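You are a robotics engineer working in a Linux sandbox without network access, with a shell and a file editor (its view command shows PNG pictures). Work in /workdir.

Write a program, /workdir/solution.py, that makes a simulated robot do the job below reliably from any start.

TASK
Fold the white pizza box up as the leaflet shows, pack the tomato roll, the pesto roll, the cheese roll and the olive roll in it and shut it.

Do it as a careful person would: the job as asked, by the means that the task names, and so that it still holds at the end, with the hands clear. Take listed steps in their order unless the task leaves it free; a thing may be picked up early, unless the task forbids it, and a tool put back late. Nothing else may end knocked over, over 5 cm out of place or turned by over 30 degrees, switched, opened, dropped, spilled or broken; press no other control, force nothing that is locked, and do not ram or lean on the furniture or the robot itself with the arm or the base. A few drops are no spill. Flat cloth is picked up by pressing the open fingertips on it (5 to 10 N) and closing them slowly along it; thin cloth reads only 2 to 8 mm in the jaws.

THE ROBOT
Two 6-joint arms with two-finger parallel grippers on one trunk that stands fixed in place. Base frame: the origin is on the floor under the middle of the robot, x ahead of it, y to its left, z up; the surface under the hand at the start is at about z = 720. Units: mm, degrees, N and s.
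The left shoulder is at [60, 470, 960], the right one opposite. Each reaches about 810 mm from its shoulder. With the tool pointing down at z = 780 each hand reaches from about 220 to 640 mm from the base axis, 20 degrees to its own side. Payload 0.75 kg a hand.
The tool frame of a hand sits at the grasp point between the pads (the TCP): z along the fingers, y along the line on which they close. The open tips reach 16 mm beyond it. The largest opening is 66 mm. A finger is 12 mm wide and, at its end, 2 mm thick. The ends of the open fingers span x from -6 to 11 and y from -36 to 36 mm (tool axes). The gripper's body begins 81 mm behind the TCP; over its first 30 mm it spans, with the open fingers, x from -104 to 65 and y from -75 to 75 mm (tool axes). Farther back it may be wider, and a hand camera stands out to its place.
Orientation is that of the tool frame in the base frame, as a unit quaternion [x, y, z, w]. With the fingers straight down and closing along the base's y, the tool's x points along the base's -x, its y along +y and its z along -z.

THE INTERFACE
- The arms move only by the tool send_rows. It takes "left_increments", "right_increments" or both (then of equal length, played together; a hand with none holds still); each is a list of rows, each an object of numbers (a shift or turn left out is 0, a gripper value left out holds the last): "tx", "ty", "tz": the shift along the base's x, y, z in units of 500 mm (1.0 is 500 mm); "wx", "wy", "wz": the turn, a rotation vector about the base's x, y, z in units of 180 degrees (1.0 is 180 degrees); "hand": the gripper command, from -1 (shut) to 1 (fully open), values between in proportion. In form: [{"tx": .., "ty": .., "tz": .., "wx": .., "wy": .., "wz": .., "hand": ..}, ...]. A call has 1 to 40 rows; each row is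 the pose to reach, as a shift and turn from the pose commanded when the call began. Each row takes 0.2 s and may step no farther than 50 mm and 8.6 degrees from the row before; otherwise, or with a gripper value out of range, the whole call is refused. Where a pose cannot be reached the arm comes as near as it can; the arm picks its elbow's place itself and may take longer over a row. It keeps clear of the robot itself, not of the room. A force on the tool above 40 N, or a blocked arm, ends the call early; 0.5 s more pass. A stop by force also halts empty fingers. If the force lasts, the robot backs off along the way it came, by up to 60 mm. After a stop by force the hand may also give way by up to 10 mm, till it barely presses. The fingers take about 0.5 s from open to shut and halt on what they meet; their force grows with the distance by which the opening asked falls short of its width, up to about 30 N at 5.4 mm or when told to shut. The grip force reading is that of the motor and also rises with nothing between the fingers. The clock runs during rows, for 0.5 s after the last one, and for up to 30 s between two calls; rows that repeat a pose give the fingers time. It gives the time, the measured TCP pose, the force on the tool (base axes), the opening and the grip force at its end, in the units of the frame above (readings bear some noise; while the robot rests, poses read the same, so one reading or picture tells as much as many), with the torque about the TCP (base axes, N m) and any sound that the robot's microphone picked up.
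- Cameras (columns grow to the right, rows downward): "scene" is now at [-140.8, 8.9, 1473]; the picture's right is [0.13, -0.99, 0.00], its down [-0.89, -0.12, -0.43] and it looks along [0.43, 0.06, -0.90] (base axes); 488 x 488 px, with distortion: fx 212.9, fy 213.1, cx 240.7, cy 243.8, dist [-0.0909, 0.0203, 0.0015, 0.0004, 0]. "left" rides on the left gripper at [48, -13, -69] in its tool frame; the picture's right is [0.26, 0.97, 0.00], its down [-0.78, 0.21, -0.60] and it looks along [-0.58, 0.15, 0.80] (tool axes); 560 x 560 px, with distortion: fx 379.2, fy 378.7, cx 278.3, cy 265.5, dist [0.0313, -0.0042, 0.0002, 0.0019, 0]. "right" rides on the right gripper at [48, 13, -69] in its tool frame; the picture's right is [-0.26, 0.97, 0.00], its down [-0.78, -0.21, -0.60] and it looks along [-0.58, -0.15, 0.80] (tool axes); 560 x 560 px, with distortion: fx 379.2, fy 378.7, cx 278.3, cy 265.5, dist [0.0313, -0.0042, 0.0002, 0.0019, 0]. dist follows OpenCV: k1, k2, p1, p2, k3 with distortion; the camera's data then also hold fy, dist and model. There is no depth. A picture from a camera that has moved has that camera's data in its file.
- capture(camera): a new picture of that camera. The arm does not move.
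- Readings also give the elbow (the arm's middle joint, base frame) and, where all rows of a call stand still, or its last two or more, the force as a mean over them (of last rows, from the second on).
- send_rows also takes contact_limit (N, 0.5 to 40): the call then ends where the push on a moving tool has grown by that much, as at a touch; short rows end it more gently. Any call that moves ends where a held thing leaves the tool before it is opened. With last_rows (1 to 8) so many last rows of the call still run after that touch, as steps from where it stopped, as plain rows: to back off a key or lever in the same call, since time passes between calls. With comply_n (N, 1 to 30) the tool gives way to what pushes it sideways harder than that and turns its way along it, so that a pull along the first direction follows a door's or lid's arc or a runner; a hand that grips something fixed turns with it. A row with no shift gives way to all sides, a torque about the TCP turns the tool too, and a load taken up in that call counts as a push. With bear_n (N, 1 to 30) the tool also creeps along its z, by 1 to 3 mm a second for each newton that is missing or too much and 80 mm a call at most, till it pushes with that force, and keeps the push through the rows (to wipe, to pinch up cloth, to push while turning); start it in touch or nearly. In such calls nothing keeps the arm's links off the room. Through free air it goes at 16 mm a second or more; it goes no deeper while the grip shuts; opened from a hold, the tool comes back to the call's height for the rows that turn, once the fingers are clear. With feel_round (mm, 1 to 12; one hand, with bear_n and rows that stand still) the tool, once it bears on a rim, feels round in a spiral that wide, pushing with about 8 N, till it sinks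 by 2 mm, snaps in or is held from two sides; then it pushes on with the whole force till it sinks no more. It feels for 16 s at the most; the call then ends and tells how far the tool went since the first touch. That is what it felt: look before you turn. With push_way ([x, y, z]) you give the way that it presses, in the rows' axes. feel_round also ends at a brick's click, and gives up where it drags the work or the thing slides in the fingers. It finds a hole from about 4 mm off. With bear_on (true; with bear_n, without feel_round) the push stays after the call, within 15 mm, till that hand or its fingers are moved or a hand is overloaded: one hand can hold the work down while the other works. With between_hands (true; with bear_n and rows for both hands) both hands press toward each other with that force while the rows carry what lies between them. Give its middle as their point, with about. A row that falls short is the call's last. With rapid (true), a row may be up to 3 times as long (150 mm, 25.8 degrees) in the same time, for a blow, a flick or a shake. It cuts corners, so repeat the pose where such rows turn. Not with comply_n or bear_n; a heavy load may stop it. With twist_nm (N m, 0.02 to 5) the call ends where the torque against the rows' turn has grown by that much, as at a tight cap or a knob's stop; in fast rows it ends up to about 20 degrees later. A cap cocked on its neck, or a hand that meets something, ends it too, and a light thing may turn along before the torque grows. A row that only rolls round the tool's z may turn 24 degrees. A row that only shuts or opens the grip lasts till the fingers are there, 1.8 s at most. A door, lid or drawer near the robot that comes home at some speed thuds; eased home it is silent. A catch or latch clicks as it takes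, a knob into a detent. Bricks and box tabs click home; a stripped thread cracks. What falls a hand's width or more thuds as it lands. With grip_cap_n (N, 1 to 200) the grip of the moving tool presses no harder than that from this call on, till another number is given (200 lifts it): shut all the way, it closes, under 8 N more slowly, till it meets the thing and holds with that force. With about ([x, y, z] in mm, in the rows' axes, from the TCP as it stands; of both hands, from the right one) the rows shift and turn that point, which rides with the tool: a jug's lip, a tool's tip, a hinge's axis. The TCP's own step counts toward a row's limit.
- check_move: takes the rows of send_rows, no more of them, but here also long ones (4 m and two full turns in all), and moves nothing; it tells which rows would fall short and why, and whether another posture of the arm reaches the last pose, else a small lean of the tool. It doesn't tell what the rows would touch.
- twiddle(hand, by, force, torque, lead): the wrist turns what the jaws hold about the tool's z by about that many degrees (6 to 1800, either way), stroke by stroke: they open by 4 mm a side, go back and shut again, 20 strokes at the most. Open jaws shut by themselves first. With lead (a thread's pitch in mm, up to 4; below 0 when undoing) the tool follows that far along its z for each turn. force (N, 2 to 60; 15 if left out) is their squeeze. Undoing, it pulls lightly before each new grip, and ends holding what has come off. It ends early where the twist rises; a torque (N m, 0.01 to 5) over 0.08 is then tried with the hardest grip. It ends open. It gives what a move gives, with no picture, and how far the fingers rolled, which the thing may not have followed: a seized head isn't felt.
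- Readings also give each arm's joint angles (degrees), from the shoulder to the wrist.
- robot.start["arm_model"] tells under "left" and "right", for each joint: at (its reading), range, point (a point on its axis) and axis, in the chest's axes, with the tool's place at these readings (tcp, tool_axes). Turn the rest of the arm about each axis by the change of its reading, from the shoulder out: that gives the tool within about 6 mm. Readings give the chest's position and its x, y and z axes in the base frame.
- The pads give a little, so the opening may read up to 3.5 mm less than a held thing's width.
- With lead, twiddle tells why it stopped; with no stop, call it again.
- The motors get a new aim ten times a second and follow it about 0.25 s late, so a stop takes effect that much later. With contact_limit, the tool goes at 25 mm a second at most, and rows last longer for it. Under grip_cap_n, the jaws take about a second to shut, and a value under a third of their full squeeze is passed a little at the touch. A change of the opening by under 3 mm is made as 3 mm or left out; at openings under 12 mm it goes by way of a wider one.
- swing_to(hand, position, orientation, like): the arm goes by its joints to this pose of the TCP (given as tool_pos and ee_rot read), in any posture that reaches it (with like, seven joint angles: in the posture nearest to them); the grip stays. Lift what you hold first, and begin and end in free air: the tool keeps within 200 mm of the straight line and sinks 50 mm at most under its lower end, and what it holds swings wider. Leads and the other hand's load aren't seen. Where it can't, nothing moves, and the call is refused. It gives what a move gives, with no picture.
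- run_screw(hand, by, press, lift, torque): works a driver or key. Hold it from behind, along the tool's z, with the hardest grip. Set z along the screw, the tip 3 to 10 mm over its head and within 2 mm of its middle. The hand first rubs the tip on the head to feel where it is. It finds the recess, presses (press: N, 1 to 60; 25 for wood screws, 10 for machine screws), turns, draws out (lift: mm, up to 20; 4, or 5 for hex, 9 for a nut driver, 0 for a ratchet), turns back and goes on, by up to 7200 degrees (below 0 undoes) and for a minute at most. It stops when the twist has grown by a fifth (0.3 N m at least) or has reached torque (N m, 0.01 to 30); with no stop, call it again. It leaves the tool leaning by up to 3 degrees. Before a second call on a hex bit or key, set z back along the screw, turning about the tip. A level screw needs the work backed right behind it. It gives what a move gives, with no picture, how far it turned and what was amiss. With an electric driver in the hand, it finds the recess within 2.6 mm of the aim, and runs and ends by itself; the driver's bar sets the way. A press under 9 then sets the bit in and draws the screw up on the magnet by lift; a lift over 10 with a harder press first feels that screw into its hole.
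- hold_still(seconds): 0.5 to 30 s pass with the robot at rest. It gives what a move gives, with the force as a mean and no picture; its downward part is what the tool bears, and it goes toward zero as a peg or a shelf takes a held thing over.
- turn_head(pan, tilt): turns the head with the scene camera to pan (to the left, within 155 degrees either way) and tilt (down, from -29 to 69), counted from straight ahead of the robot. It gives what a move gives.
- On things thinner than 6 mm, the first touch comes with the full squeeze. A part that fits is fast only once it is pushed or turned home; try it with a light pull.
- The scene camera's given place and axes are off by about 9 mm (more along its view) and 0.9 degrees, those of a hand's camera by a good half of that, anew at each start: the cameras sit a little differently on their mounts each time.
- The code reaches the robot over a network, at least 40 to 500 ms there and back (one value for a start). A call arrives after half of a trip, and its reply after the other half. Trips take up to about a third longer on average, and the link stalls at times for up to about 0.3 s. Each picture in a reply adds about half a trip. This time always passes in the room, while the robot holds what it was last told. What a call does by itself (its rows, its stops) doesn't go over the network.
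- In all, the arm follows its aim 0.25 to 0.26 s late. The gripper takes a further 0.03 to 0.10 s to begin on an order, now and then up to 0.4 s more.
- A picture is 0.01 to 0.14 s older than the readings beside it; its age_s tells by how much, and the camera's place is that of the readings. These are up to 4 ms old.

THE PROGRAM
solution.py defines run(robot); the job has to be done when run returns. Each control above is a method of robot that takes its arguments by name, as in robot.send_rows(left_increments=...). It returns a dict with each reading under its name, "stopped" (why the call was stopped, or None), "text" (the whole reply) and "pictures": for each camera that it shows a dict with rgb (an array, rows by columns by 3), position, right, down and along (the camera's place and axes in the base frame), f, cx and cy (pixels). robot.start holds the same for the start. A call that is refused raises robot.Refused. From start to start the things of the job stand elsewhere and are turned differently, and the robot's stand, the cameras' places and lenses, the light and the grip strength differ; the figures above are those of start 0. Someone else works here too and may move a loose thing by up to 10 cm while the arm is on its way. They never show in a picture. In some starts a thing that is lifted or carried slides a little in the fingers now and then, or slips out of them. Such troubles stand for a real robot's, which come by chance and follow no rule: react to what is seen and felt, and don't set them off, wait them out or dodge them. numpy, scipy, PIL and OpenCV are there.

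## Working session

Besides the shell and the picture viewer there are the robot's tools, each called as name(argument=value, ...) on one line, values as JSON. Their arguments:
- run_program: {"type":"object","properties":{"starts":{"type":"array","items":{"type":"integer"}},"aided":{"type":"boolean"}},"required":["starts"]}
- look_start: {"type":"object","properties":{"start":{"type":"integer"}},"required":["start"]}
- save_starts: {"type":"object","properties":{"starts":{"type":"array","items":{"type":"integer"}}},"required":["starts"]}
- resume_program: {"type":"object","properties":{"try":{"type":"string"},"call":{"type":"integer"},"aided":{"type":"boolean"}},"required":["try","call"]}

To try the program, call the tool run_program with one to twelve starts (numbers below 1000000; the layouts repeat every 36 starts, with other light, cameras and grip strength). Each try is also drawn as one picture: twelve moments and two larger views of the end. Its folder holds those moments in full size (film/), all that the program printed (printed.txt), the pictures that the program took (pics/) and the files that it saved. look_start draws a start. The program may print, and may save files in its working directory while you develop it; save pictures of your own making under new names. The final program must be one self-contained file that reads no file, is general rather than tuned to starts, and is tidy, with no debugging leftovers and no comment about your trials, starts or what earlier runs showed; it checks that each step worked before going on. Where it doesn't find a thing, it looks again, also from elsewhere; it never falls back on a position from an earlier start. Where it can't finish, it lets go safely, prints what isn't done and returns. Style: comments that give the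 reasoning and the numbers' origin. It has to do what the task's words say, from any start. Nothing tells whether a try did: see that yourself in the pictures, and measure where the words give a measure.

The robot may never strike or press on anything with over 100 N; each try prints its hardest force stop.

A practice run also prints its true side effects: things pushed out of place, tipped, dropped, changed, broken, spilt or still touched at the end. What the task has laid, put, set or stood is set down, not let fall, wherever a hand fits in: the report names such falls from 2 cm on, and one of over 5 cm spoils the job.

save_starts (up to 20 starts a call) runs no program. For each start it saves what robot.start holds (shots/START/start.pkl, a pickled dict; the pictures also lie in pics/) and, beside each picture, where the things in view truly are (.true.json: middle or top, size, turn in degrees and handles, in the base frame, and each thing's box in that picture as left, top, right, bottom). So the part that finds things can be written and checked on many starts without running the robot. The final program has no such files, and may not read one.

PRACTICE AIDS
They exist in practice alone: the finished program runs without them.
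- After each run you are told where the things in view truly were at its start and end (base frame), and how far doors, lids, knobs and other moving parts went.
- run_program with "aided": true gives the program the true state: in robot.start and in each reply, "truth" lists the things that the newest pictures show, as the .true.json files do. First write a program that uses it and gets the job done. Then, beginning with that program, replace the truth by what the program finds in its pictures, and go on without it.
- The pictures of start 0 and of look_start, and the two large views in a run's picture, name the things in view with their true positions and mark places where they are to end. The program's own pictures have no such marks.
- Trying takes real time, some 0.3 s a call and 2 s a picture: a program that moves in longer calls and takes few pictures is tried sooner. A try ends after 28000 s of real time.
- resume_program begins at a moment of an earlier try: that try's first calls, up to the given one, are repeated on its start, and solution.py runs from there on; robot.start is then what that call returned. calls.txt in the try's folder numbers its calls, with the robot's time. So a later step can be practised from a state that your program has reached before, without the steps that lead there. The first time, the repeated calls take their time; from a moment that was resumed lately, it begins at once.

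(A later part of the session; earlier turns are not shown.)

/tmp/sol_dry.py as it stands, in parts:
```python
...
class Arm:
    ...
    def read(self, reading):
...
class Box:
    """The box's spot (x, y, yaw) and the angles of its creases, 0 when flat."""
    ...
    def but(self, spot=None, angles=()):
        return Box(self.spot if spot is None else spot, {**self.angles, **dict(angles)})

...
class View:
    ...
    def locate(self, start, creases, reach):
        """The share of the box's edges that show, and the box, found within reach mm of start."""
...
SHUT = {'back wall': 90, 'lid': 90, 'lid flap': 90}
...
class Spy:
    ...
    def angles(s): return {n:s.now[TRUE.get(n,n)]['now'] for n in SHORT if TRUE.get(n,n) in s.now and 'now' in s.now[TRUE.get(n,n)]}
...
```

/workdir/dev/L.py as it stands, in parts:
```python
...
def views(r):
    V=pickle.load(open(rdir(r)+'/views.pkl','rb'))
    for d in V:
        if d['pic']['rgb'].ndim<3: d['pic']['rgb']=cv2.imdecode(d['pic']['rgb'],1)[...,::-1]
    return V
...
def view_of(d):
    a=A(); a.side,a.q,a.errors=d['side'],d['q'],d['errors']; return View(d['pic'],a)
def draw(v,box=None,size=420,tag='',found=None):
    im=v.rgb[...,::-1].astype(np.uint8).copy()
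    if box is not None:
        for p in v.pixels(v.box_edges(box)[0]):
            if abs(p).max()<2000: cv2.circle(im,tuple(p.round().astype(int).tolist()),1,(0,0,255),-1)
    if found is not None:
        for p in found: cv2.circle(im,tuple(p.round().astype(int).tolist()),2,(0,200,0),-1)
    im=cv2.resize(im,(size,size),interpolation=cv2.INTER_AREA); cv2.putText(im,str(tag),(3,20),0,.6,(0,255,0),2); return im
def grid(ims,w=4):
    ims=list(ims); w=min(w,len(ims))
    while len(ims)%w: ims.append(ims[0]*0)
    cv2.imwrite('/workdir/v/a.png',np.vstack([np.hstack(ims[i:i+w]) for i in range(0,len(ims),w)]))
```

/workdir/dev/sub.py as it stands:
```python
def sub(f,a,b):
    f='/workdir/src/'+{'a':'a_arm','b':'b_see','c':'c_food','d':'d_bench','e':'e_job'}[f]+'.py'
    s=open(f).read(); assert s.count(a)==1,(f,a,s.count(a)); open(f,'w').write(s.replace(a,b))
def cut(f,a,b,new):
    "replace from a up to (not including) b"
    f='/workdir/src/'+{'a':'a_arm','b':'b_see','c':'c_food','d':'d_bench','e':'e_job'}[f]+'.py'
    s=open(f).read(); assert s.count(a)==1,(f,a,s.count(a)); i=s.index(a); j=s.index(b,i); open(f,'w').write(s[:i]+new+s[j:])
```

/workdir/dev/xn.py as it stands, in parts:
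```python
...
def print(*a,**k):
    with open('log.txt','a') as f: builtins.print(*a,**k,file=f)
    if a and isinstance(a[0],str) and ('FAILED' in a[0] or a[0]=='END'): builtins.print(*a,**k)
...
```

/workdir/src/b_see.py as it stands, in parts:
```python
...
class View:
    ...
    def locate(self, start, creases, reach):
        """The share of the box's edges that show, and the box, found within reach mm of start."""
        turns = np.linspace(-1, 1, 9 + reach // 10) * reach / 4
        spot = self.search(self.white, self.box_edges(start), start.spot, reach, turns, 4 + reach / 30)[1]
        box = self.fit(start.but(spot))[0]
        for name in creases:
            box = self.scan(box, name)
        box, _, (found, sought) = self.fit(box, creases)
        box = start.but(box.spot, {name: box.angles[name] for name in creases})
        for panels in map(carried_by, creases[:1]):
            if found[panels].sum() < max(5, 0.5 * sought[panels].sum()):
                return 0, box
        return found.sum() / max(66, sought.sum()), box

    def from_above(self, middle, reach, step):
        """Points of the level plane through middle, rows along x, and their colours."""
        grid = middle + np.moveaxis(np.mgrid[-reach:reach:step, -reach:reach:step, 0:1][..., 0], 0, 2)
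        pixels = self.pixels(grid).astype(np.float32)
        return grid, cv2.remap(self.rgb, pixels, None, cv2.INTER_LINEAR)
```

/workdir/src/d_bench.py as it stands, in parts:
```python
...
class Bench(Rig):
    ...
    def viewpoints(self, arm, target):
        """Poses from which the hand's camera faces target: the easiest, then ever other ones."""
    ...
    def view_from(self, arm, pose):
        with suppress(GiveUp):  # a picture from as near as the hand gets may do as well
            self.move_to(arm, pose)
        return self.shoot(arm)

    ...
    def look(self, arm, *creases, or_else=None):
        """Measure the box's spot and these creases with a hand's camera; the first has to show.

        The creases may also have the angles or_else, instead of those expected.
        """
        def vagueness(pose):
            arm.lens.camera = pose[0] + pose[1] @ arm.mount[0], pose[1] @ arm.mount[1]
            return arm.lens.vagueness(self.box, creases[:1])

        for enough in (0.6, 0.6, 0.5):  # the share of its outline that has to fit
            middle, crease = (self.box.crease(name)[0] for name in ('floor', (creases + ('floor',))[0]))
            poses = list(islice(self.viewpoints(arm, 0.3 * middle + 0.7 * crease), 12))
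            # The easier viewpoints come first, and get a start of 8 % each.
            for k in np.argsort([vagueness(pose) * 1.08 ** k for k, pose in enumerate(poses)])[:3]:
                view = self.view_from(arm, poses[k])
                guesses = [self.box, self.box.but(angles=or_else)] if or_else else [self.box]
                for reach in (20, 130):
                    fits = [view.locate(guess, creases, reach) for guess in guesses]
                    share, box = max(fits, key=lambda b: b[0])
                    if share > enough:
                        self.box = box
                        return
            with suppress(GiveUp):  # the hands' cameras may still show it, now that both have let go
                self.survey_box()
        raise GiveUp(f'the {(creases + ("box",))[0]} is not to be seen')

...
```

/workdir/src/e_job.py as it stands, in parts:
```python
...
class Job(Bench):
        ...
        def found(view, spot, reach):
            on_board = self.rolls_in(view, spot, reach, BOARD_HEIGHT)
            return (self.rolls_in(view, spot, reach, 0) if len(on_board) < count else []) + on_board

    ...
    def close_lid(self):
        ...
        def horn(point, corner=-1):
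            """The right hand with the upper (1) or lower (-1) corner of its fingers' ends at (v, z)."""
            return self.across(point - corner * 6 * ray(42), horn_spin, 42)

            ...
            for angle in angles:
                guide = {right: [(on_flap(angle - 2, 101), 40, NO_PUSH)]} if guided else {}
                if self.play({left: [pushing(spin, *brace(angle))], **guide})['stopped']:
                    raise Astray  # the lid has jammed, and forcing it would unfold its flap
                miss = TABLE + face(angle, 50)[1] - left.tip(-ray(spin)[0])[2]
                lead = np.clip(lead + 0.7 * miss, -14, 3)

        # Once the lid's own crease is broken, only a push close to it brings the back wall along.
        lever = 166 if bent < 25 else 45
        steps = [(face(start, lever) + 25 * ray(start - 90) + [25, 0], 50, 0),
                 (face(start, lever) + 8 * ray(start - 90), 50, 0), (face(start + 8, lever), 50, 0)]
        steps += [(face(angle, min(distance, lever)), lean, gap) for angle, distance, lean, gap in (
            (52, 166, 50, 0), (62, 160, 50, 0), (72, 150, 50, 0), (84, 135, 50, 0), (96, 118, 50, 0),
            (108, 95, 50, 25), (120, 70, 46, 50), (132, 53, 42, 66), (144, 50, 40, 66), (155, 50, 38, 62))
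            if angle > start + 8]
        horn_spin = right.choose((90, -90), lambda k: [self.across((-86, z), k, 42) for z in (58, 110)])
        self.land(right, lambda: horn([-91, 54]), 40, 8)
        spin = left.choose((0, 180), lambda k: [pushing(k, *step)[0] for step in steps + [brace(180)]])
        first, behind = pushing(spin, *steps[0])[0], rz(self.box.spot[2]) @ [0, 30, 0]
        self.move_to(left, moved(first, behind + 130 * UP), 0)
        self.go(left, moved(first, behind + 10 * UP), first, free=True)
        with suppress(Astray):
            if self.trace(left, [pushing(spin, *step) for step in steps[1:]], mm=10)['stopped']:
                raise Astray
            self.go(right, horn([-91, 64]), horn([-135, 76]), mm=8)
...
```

```bash
cd /workdir && cat > /tmp/a2.py <<'E'
exec(open('/workdir/dev/L.py').read())
ims=[]
for d in views('122:261'):
    if 686<=d['n']<=712 and d['side']=='left':
        v=view_of(d); b=Box(d['spot'],d['angles']); print(d['n'],d['spot'],[round(d['angles'][k]) for k in SHUT],end=' ')
        for cr in (('lid','back wall','lid flap'),('back wall','lid','lid flap'),()):
            sh,bx=v.locate(b,cr,20); print(f'{sh:.2f}',bx.spot,[round(bx.angles[k]) for k in SHUT],end='; ')
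            if cr[:1]==('lid',): ims.append(draw(v,bx,420,d['n']))
        print()
grid(ims[:8],4)
E
python3 /tmp/a2.py
```

```text
690 [413.7  23.5  -0.6] [52, 52, 70] 0.00 [414.   22.3  -0.5] [54, 44, 75]; 0.00 [414.2  21.5  -0.4] [54, 45, 73]; 0.47 [415.2  20.1   0.8] [52, 52, 70]; 
692 [413.7  23.5  -0.6] [52, 52, 70] 0.00 [419.   16.3  -0.2] [47, 52, 70]; 0.00 [419.   16.3  -0.2] [47, 52, 70]; 0.43 [419.5  18.3  -0.1] [52, 52, 70]; 
694 [413.7  23.5  -0.6] [52, 52, 70] 0.00 [403.5  11.7  -3.6] [45, 101, 68]; 0.00 [397.8  12.8  -3.5] [86, 13, 69]; 0.18 [399.2   8.9  -5.4] [52, 52, 70]; 
706 [413.7  23.5  -0.6] [52, 52, 70] 0.00 [413.2  22.9  -0.7] [53, 46, 71]; 0.00 [413.1  22.2  -0.7] [52, 47, 69]; 0.52 [415.3  20.8   1. ] [52, 52, 70]; 
708 [413.7  23.5  -0.6] [52, 52, 70] 0.00 [413.9  12.2  -1.3] [54, 39, 51]; 0.00 [413.8  12.4  -1.3] [43, 24, 74]; 0.52 [413.8  12.1  -1.3] [52, 52, 70]; 
710 [413.7  23.5  -0.6] [52, 52, 70] 0.00 [428.6  16.6   2.3] [50, 51, 71]; 0.00 [428.6  16.6   2.3] [50, 51, 71]; 0.36 [430.3  17.2   2.7] [52, 52, 70]; 
```

View /workdir/v/a.png

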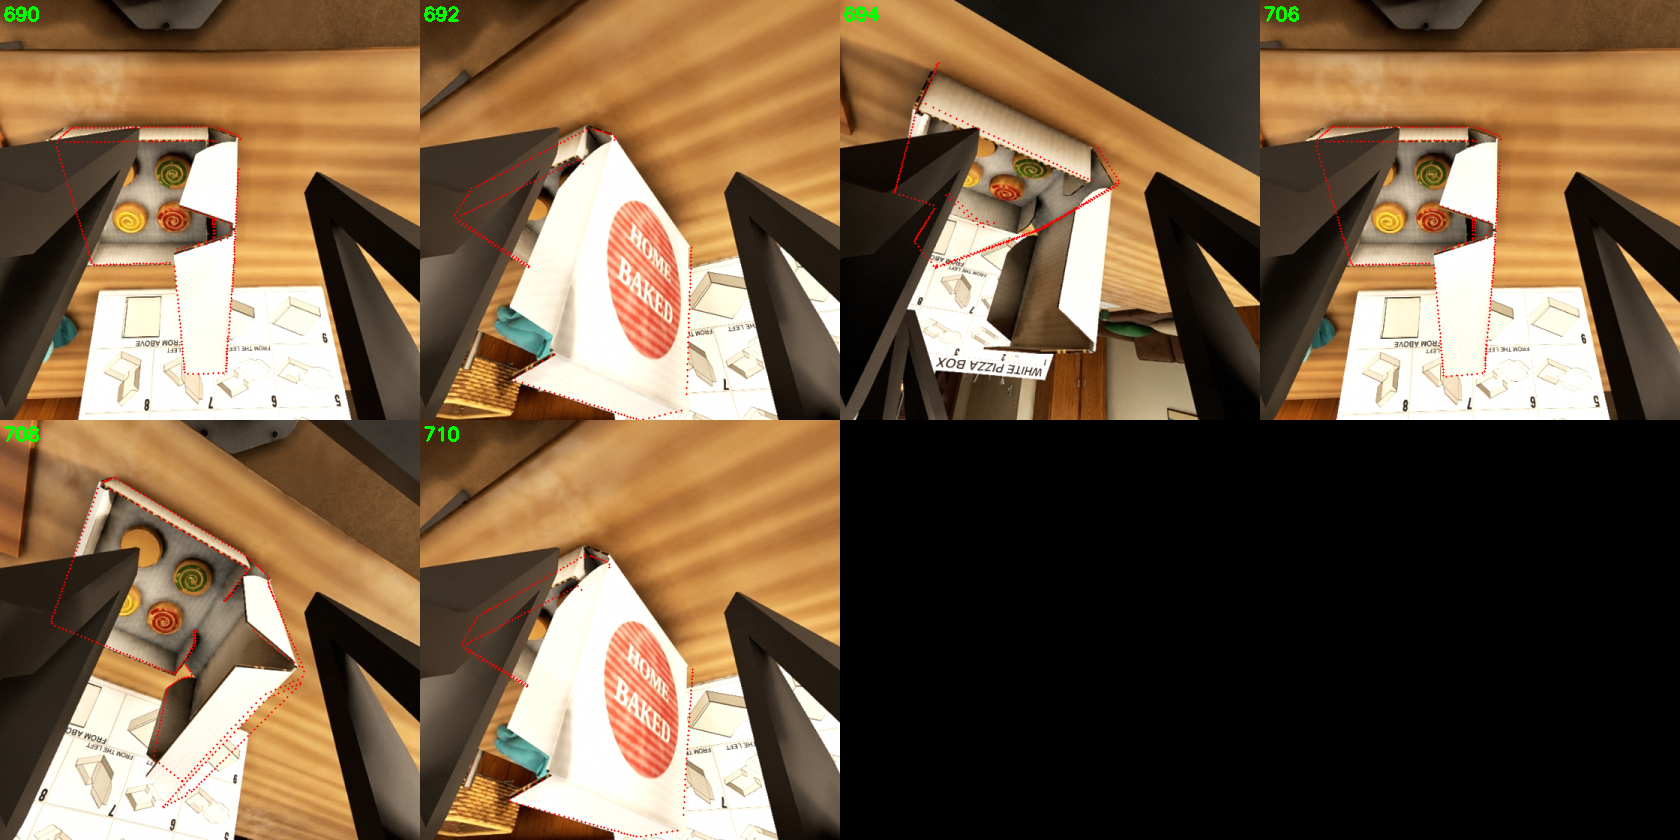

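```bash
cd /workdir && cat > /tmp/e.py <<'E'
exec(open('/workdir/dev/sub.py').read())
cut('d','        for enough in (0.6, 0.6, 0.5):','            with suppress(GiveUp):  # the hands','''        def fits():
            middle, crease = (self.box.crease(name)[0] for name in ('floor', (creases + ('floor',))[0]))
            poses = list(islice(self.viewpoints(arm, 0.3 * middle + 0.7 * crease), 12))
            guesses = [self.box, self.box.but(angles=or_else)] if or_else else [self.box]
            # The easier viewpoints come first, and get a start of 8 % each.
            for k in np.argsort([vagueness(pose) * 1.08 ** k for k, pose in enumerate(poses)])[:3]:
                view = self.view_from(arm, poses[k])
                for reach in (20, 130):
                    yield [view.locate(guess, creases, reach) for guess in guesses]

        # Three fifths of the outline should show; less has to do if it stands before the white leaflet.
        for enough in (0.6, 0.5, 0.4):
            best = 0, None
            for more in fits():
                best = max(best, *more, key=lambda b: b[0])
                if best[0] > 0.6:
                    break
            if best[0] > enough:
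                self.box = best[1]
                return
''')
cut('b','        for panels in map(carried_by, creases[:1]):','\n    def from_above','''        # The first crease's panels must show nearly as well as the whole.
        parts = [0.1 + found[p].sum() / max(10, sought[p].sum()) for p in map(carried_by, creases[:1])]
        return min([found.sum() / max(66, sought.sum()), *parts]), box
''')
sub('e','''        lever = 166 if bent < 25 else 45
''','''        lever, hold = (166, 8) if bent < 25 else (45, 16)
''')
sub('e','lambda: horn([-91, 54]), 40, 8)','lambda: horn([-91, 54]), 40, hold)')
E
python3 /tmp/e.py; python3 /tmp/a2.py | cut -c1-150; P=2 dev/dryall; cat /tmp/dry.out; cat dev/xf.py | head -12 | tail -4
```

```text
690 [413.7  23.5  -0.6] [52, 52, 70] 0.47 [414.   22.3  -0.5] [54, 44, 75]; 0.56 [414.2  21.5  -0.4] [54, 45, 73]; 0.47 [415.2  20.1   0.8] [52, 52, 7
692 [413.7  23.5  -0.6] [52, 52, 70] 0.44 [419.   16.3  -0.2] [47, 52, 70]; 0.44 [419.   16.3  -0.2] [47, 52, 70]; 0.43 [419.5  18.3  -0.1] [52, 52, 7
694 [413.7  23.5  -0.6] [52, 52, 70] 0.21 [403.5  11.7  -3.6] [45, 101, 68]; 0.16 [397.8  12.8  -3.5] [86, 13, 69]; 0.18 [399.2   8.9  -5.4] [52, 52, 
706 [413.7  23.5  -0.6] [52, 52, 70] 0.46 [413.2  22.9  -0.7] [53, 46, 71]; 0.54 [413.1  22.2  -0.7] [52, 47, 69]; 0.52 [415.3  20.8   1. ] [52, 52, 7
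708 [413.7  23.5  -0.6] [52, 52, 70] 0.27 [413.9  12.2  -1.3] [54, 39, 51]; 0.17 [413.8  12.4  -1.3] [43, 24, 74]; 0.52 [413.8  12.1  -1.3] [52, 52, 7
710 [413.7  23.5  -0.6] [52, 52, 70] 0.38 [428.6  16.6   2.3] [50, 51, 71]; 0.38 [428.6  16.6   2.3] [50, 51, 71]; 0.36 [430.3  17.2   2.7] [52, 52, 7
0: FAILED 367 TypeError('nxt() takes 1 positional argument but 2 were given') ['pack:1809'] 
1: FAILED 367 TypeError('nxt() takes 1 positional argument but 2 were given') ['pack:1809'] 
3: FAILED 355 TypeError('nxt() takes 1 positional argument but 2 were given') ['pack:1809'] 
2: FAILED 367 TypeError('nxt() takes 1 positional argument but 2 were given') ['pack:1809'] 
4: FAILED 367 TypeError('nxt() takes 1 positional argument but 2 were given') ['pack:1809'] 
5: FAILED 367 TypeError('nxt() takes 1 positional argument but 2 were given') ['pack:1809'] 
6: FAILED 367 TypeError('nxt() takes 1 positional argument but 2 were given') ['pack:1809'] 
7: FAILED 367 TypeError('nxt() takes 1 positional argument but 2 were given') ['pack:1809'] 
8: FAILED 367 TypeError('nxt() takes 1 positional argument but 2 were given') ['pack:1809'] 
9: FAILED 367 TypeError('nxt() takes 1 positional argument but 2 were given') ['pack:1809'] 
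10: FAILED 367 TypeError('nxt() takes 1 positional argument but 2 were given') ['pack:1809'] 
11: FAILED 367 TypeError('nxt() takes 1 positional argument but 2 were given') ['pack:1809'] 
12: FAILED 367 TypeError('nxt() takes 1 positional argument but 2 were given') ['pack:1809'] 
13: FAILED 367 TypeError('nxt() takes 1 positional argument but 2 were given') ['pack:1809'] 
14: FAILED 367 TypeError('nxt() takes 1 positional argument but 2 were given') ['pack:1809'] 
15: FAILED 367 TypeError('nxt() takes 1 positional argument but 2 were given') ['pack:1809'] 
16: FAILED 367 TypeError('nxt() takes 1 positional argument but 2 were given') ['pack:1809'] 
17: FAILED 367 TypeError('nxt() takes 1 positional argument but 2 were given') ['pack:1809'] 
18: FAILED 367 TypeError('nxt() takes 1 positional argument but 2 were given') ['pack:1809'] 
19: FAILED 375 TypeError('nxt() takes 1 positional argument but 2 were given') ['pack:1809'] 
20: FAILED 367 TypeError('nxt() takes 1 positional argument but 2 were given') ['pack:1809'] 
21: FAILED 367 TypeError('nxt() takes 1 positional argument but 2 were given') ['pack:1809'] 
22: FAILED 367 TypeError('nxt() takes 1 positional argument but 2 were given') ['pack:1809'] 
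23: FAILED 367 TypeError('nxt() takes 1 positional argument but 2 were given') ['pack:1809'] 
24: FAILED 367 TypeError('nxt() takes 1 positional argument but 2 were given') ['pack:1809'] 
25: FAILED 367 TypeError('nxt() takes 1 positional argument but 2 were given') ['pack:1809'] 
26:  survey_box(F1) survey_board(F1)DRY WARN few views right 6
26: FAILED 366 TypeError('nxt() takes 1 positional argument but 2 were given') ['pack:1809'] 
27: FAILED 367 TypeError('nxt() takes 1 positional argument but 2 were given') ['pack:1809'] 
28: FAILED 367 TypeError('nxt() takes 1 positional argument but 2 were given') ['pack:1809'] 
29: FAILED 367 TypeError('nxt() takes 1 positional argument but 2 were given') ['pack:1809'] 
30: FAILED 367 TypeError('nxt() takes 1 positional argument but 2 were given') ['pack:1809'] 
31: FAILED 367 TypeError('nxt() takes 1 positional argument but 2 were given') ['pack:1809'] 
32: FAILED 367 TypeError('nxt() takes 1 positional argument but 2 were given') ['pack:1809'] 
33: FAILED 367 TypeError('nxt() takes 1 positional argument but 2 were given') ['pack:1809'] 
34: FAILED 375 TypeError('nxt() takes 1 positional argument but 2 were given') ['pack:1809'] 
35: FAILED 367 TypeError('nxt() takes 1 positional argument but 2 were given') ['pack:1809'] 
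done
    if who=='move_roll' and kw.get('mm')==20:
        F['drops']+=1
        if F['drops']==(1,3,4)[F['var']]:
            v=F['seed'].uniform(-122,-60); vs=[((p-place(self.box.spot,[0,0,0]))@rz(self.box.spot[2]))[1] for p in (arm.goal[0],poses[0][0])]
```

```bash
cd /workdir && ls src dev | head -80 && grep -n "def nxt" -A8 dev/dry2.py && cat dev/mk && wc -l src/* && awk 'length>108' src/*.py | head
```

```text
dev:
L.py
a1.py
a10.py
a11.py
a12.py
a13.py
a2.py
a3.py
a4.py
a5.py
a6.py
a7.py
a8.py
a9.py
ab_edges.py
b1.py
b2.py
b3.py
beval.py
bset.py
c1.py
c2.py
cal12.py
caltest.py
cam.py
corner.py
crop.py
d1.py
d2.py
d3.py
d4.py
d5.py
d6.py
dry.py
dry2.py
dryall
dryerr
e10.py
e11.py
e12.py
e13.py
e14.py
e15.py
e16.py
e17.py
e18.py
e19.py
e2.py
e20.py
e21.py
e22.py
e23.py
e3.py
e4.py
e5.py
e6.py
e7.py
e8.py
e9.py
fit0.py
fit1.py
fold.py
harness.py
jumps.py
keep
kin.py
lay.py
leval.py
lib.py
lidstat.py
lset.py
lshow.py
mk
mk.sh
mont.py
mot.py
new.py
nipt.py
nipx.py
32:def nxt(self): self.look_at_board(); return [place(self.board,[45*(-1)**k,45*(-1)**(k//2),12]) for k in range(len(PACKED),4)]
33-Job.loose_rolls=nxt
34-_mr=Job.move_roll
35-def mr(self,source,slot,others): Arm.gap=property(lambda a:47,lambda a,v:0); _mr(self,source,slot,others); del Arm.gap; PACKED.append(place(self.box.spot,[*slot,3])); return True
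36-Job.move_roll=mr
37-_sf=Job.seat_front
38-def sf(self,*a): _sf(self,*a); self.clicks=2
39-Job.seat_front=sf
40-_ch=Arm.choose
#!/bin/bash
# mk [last step|-] [run call] : dev build ; mk final
cd /workdir
if [ "$1" = final ]; then cat src/*.py > solution.py; python3 -m py_compile solution.py; exit; fi
cat src/*.py dev/rig.py > solution.py
[ -n "$X" ] && cat dev/$X.py >> solution.py
[ -z "$1" -o "$1" = - ] && echo "LAST=None" >> solution.py || echo "LAST='$1'" >> solution.py
[ -z "$2" ] && echo "RESUME=None" >> solution.py || echo "RESUME=('$2',$3)" >> solution.py
python3 -m py_compile solution.py
   478 src/a_arm.py
   357 src/b_see.py
    75 src/c_food.py
   417 src/d_bench.py
   613 src/e_job.py
  1940 total
```

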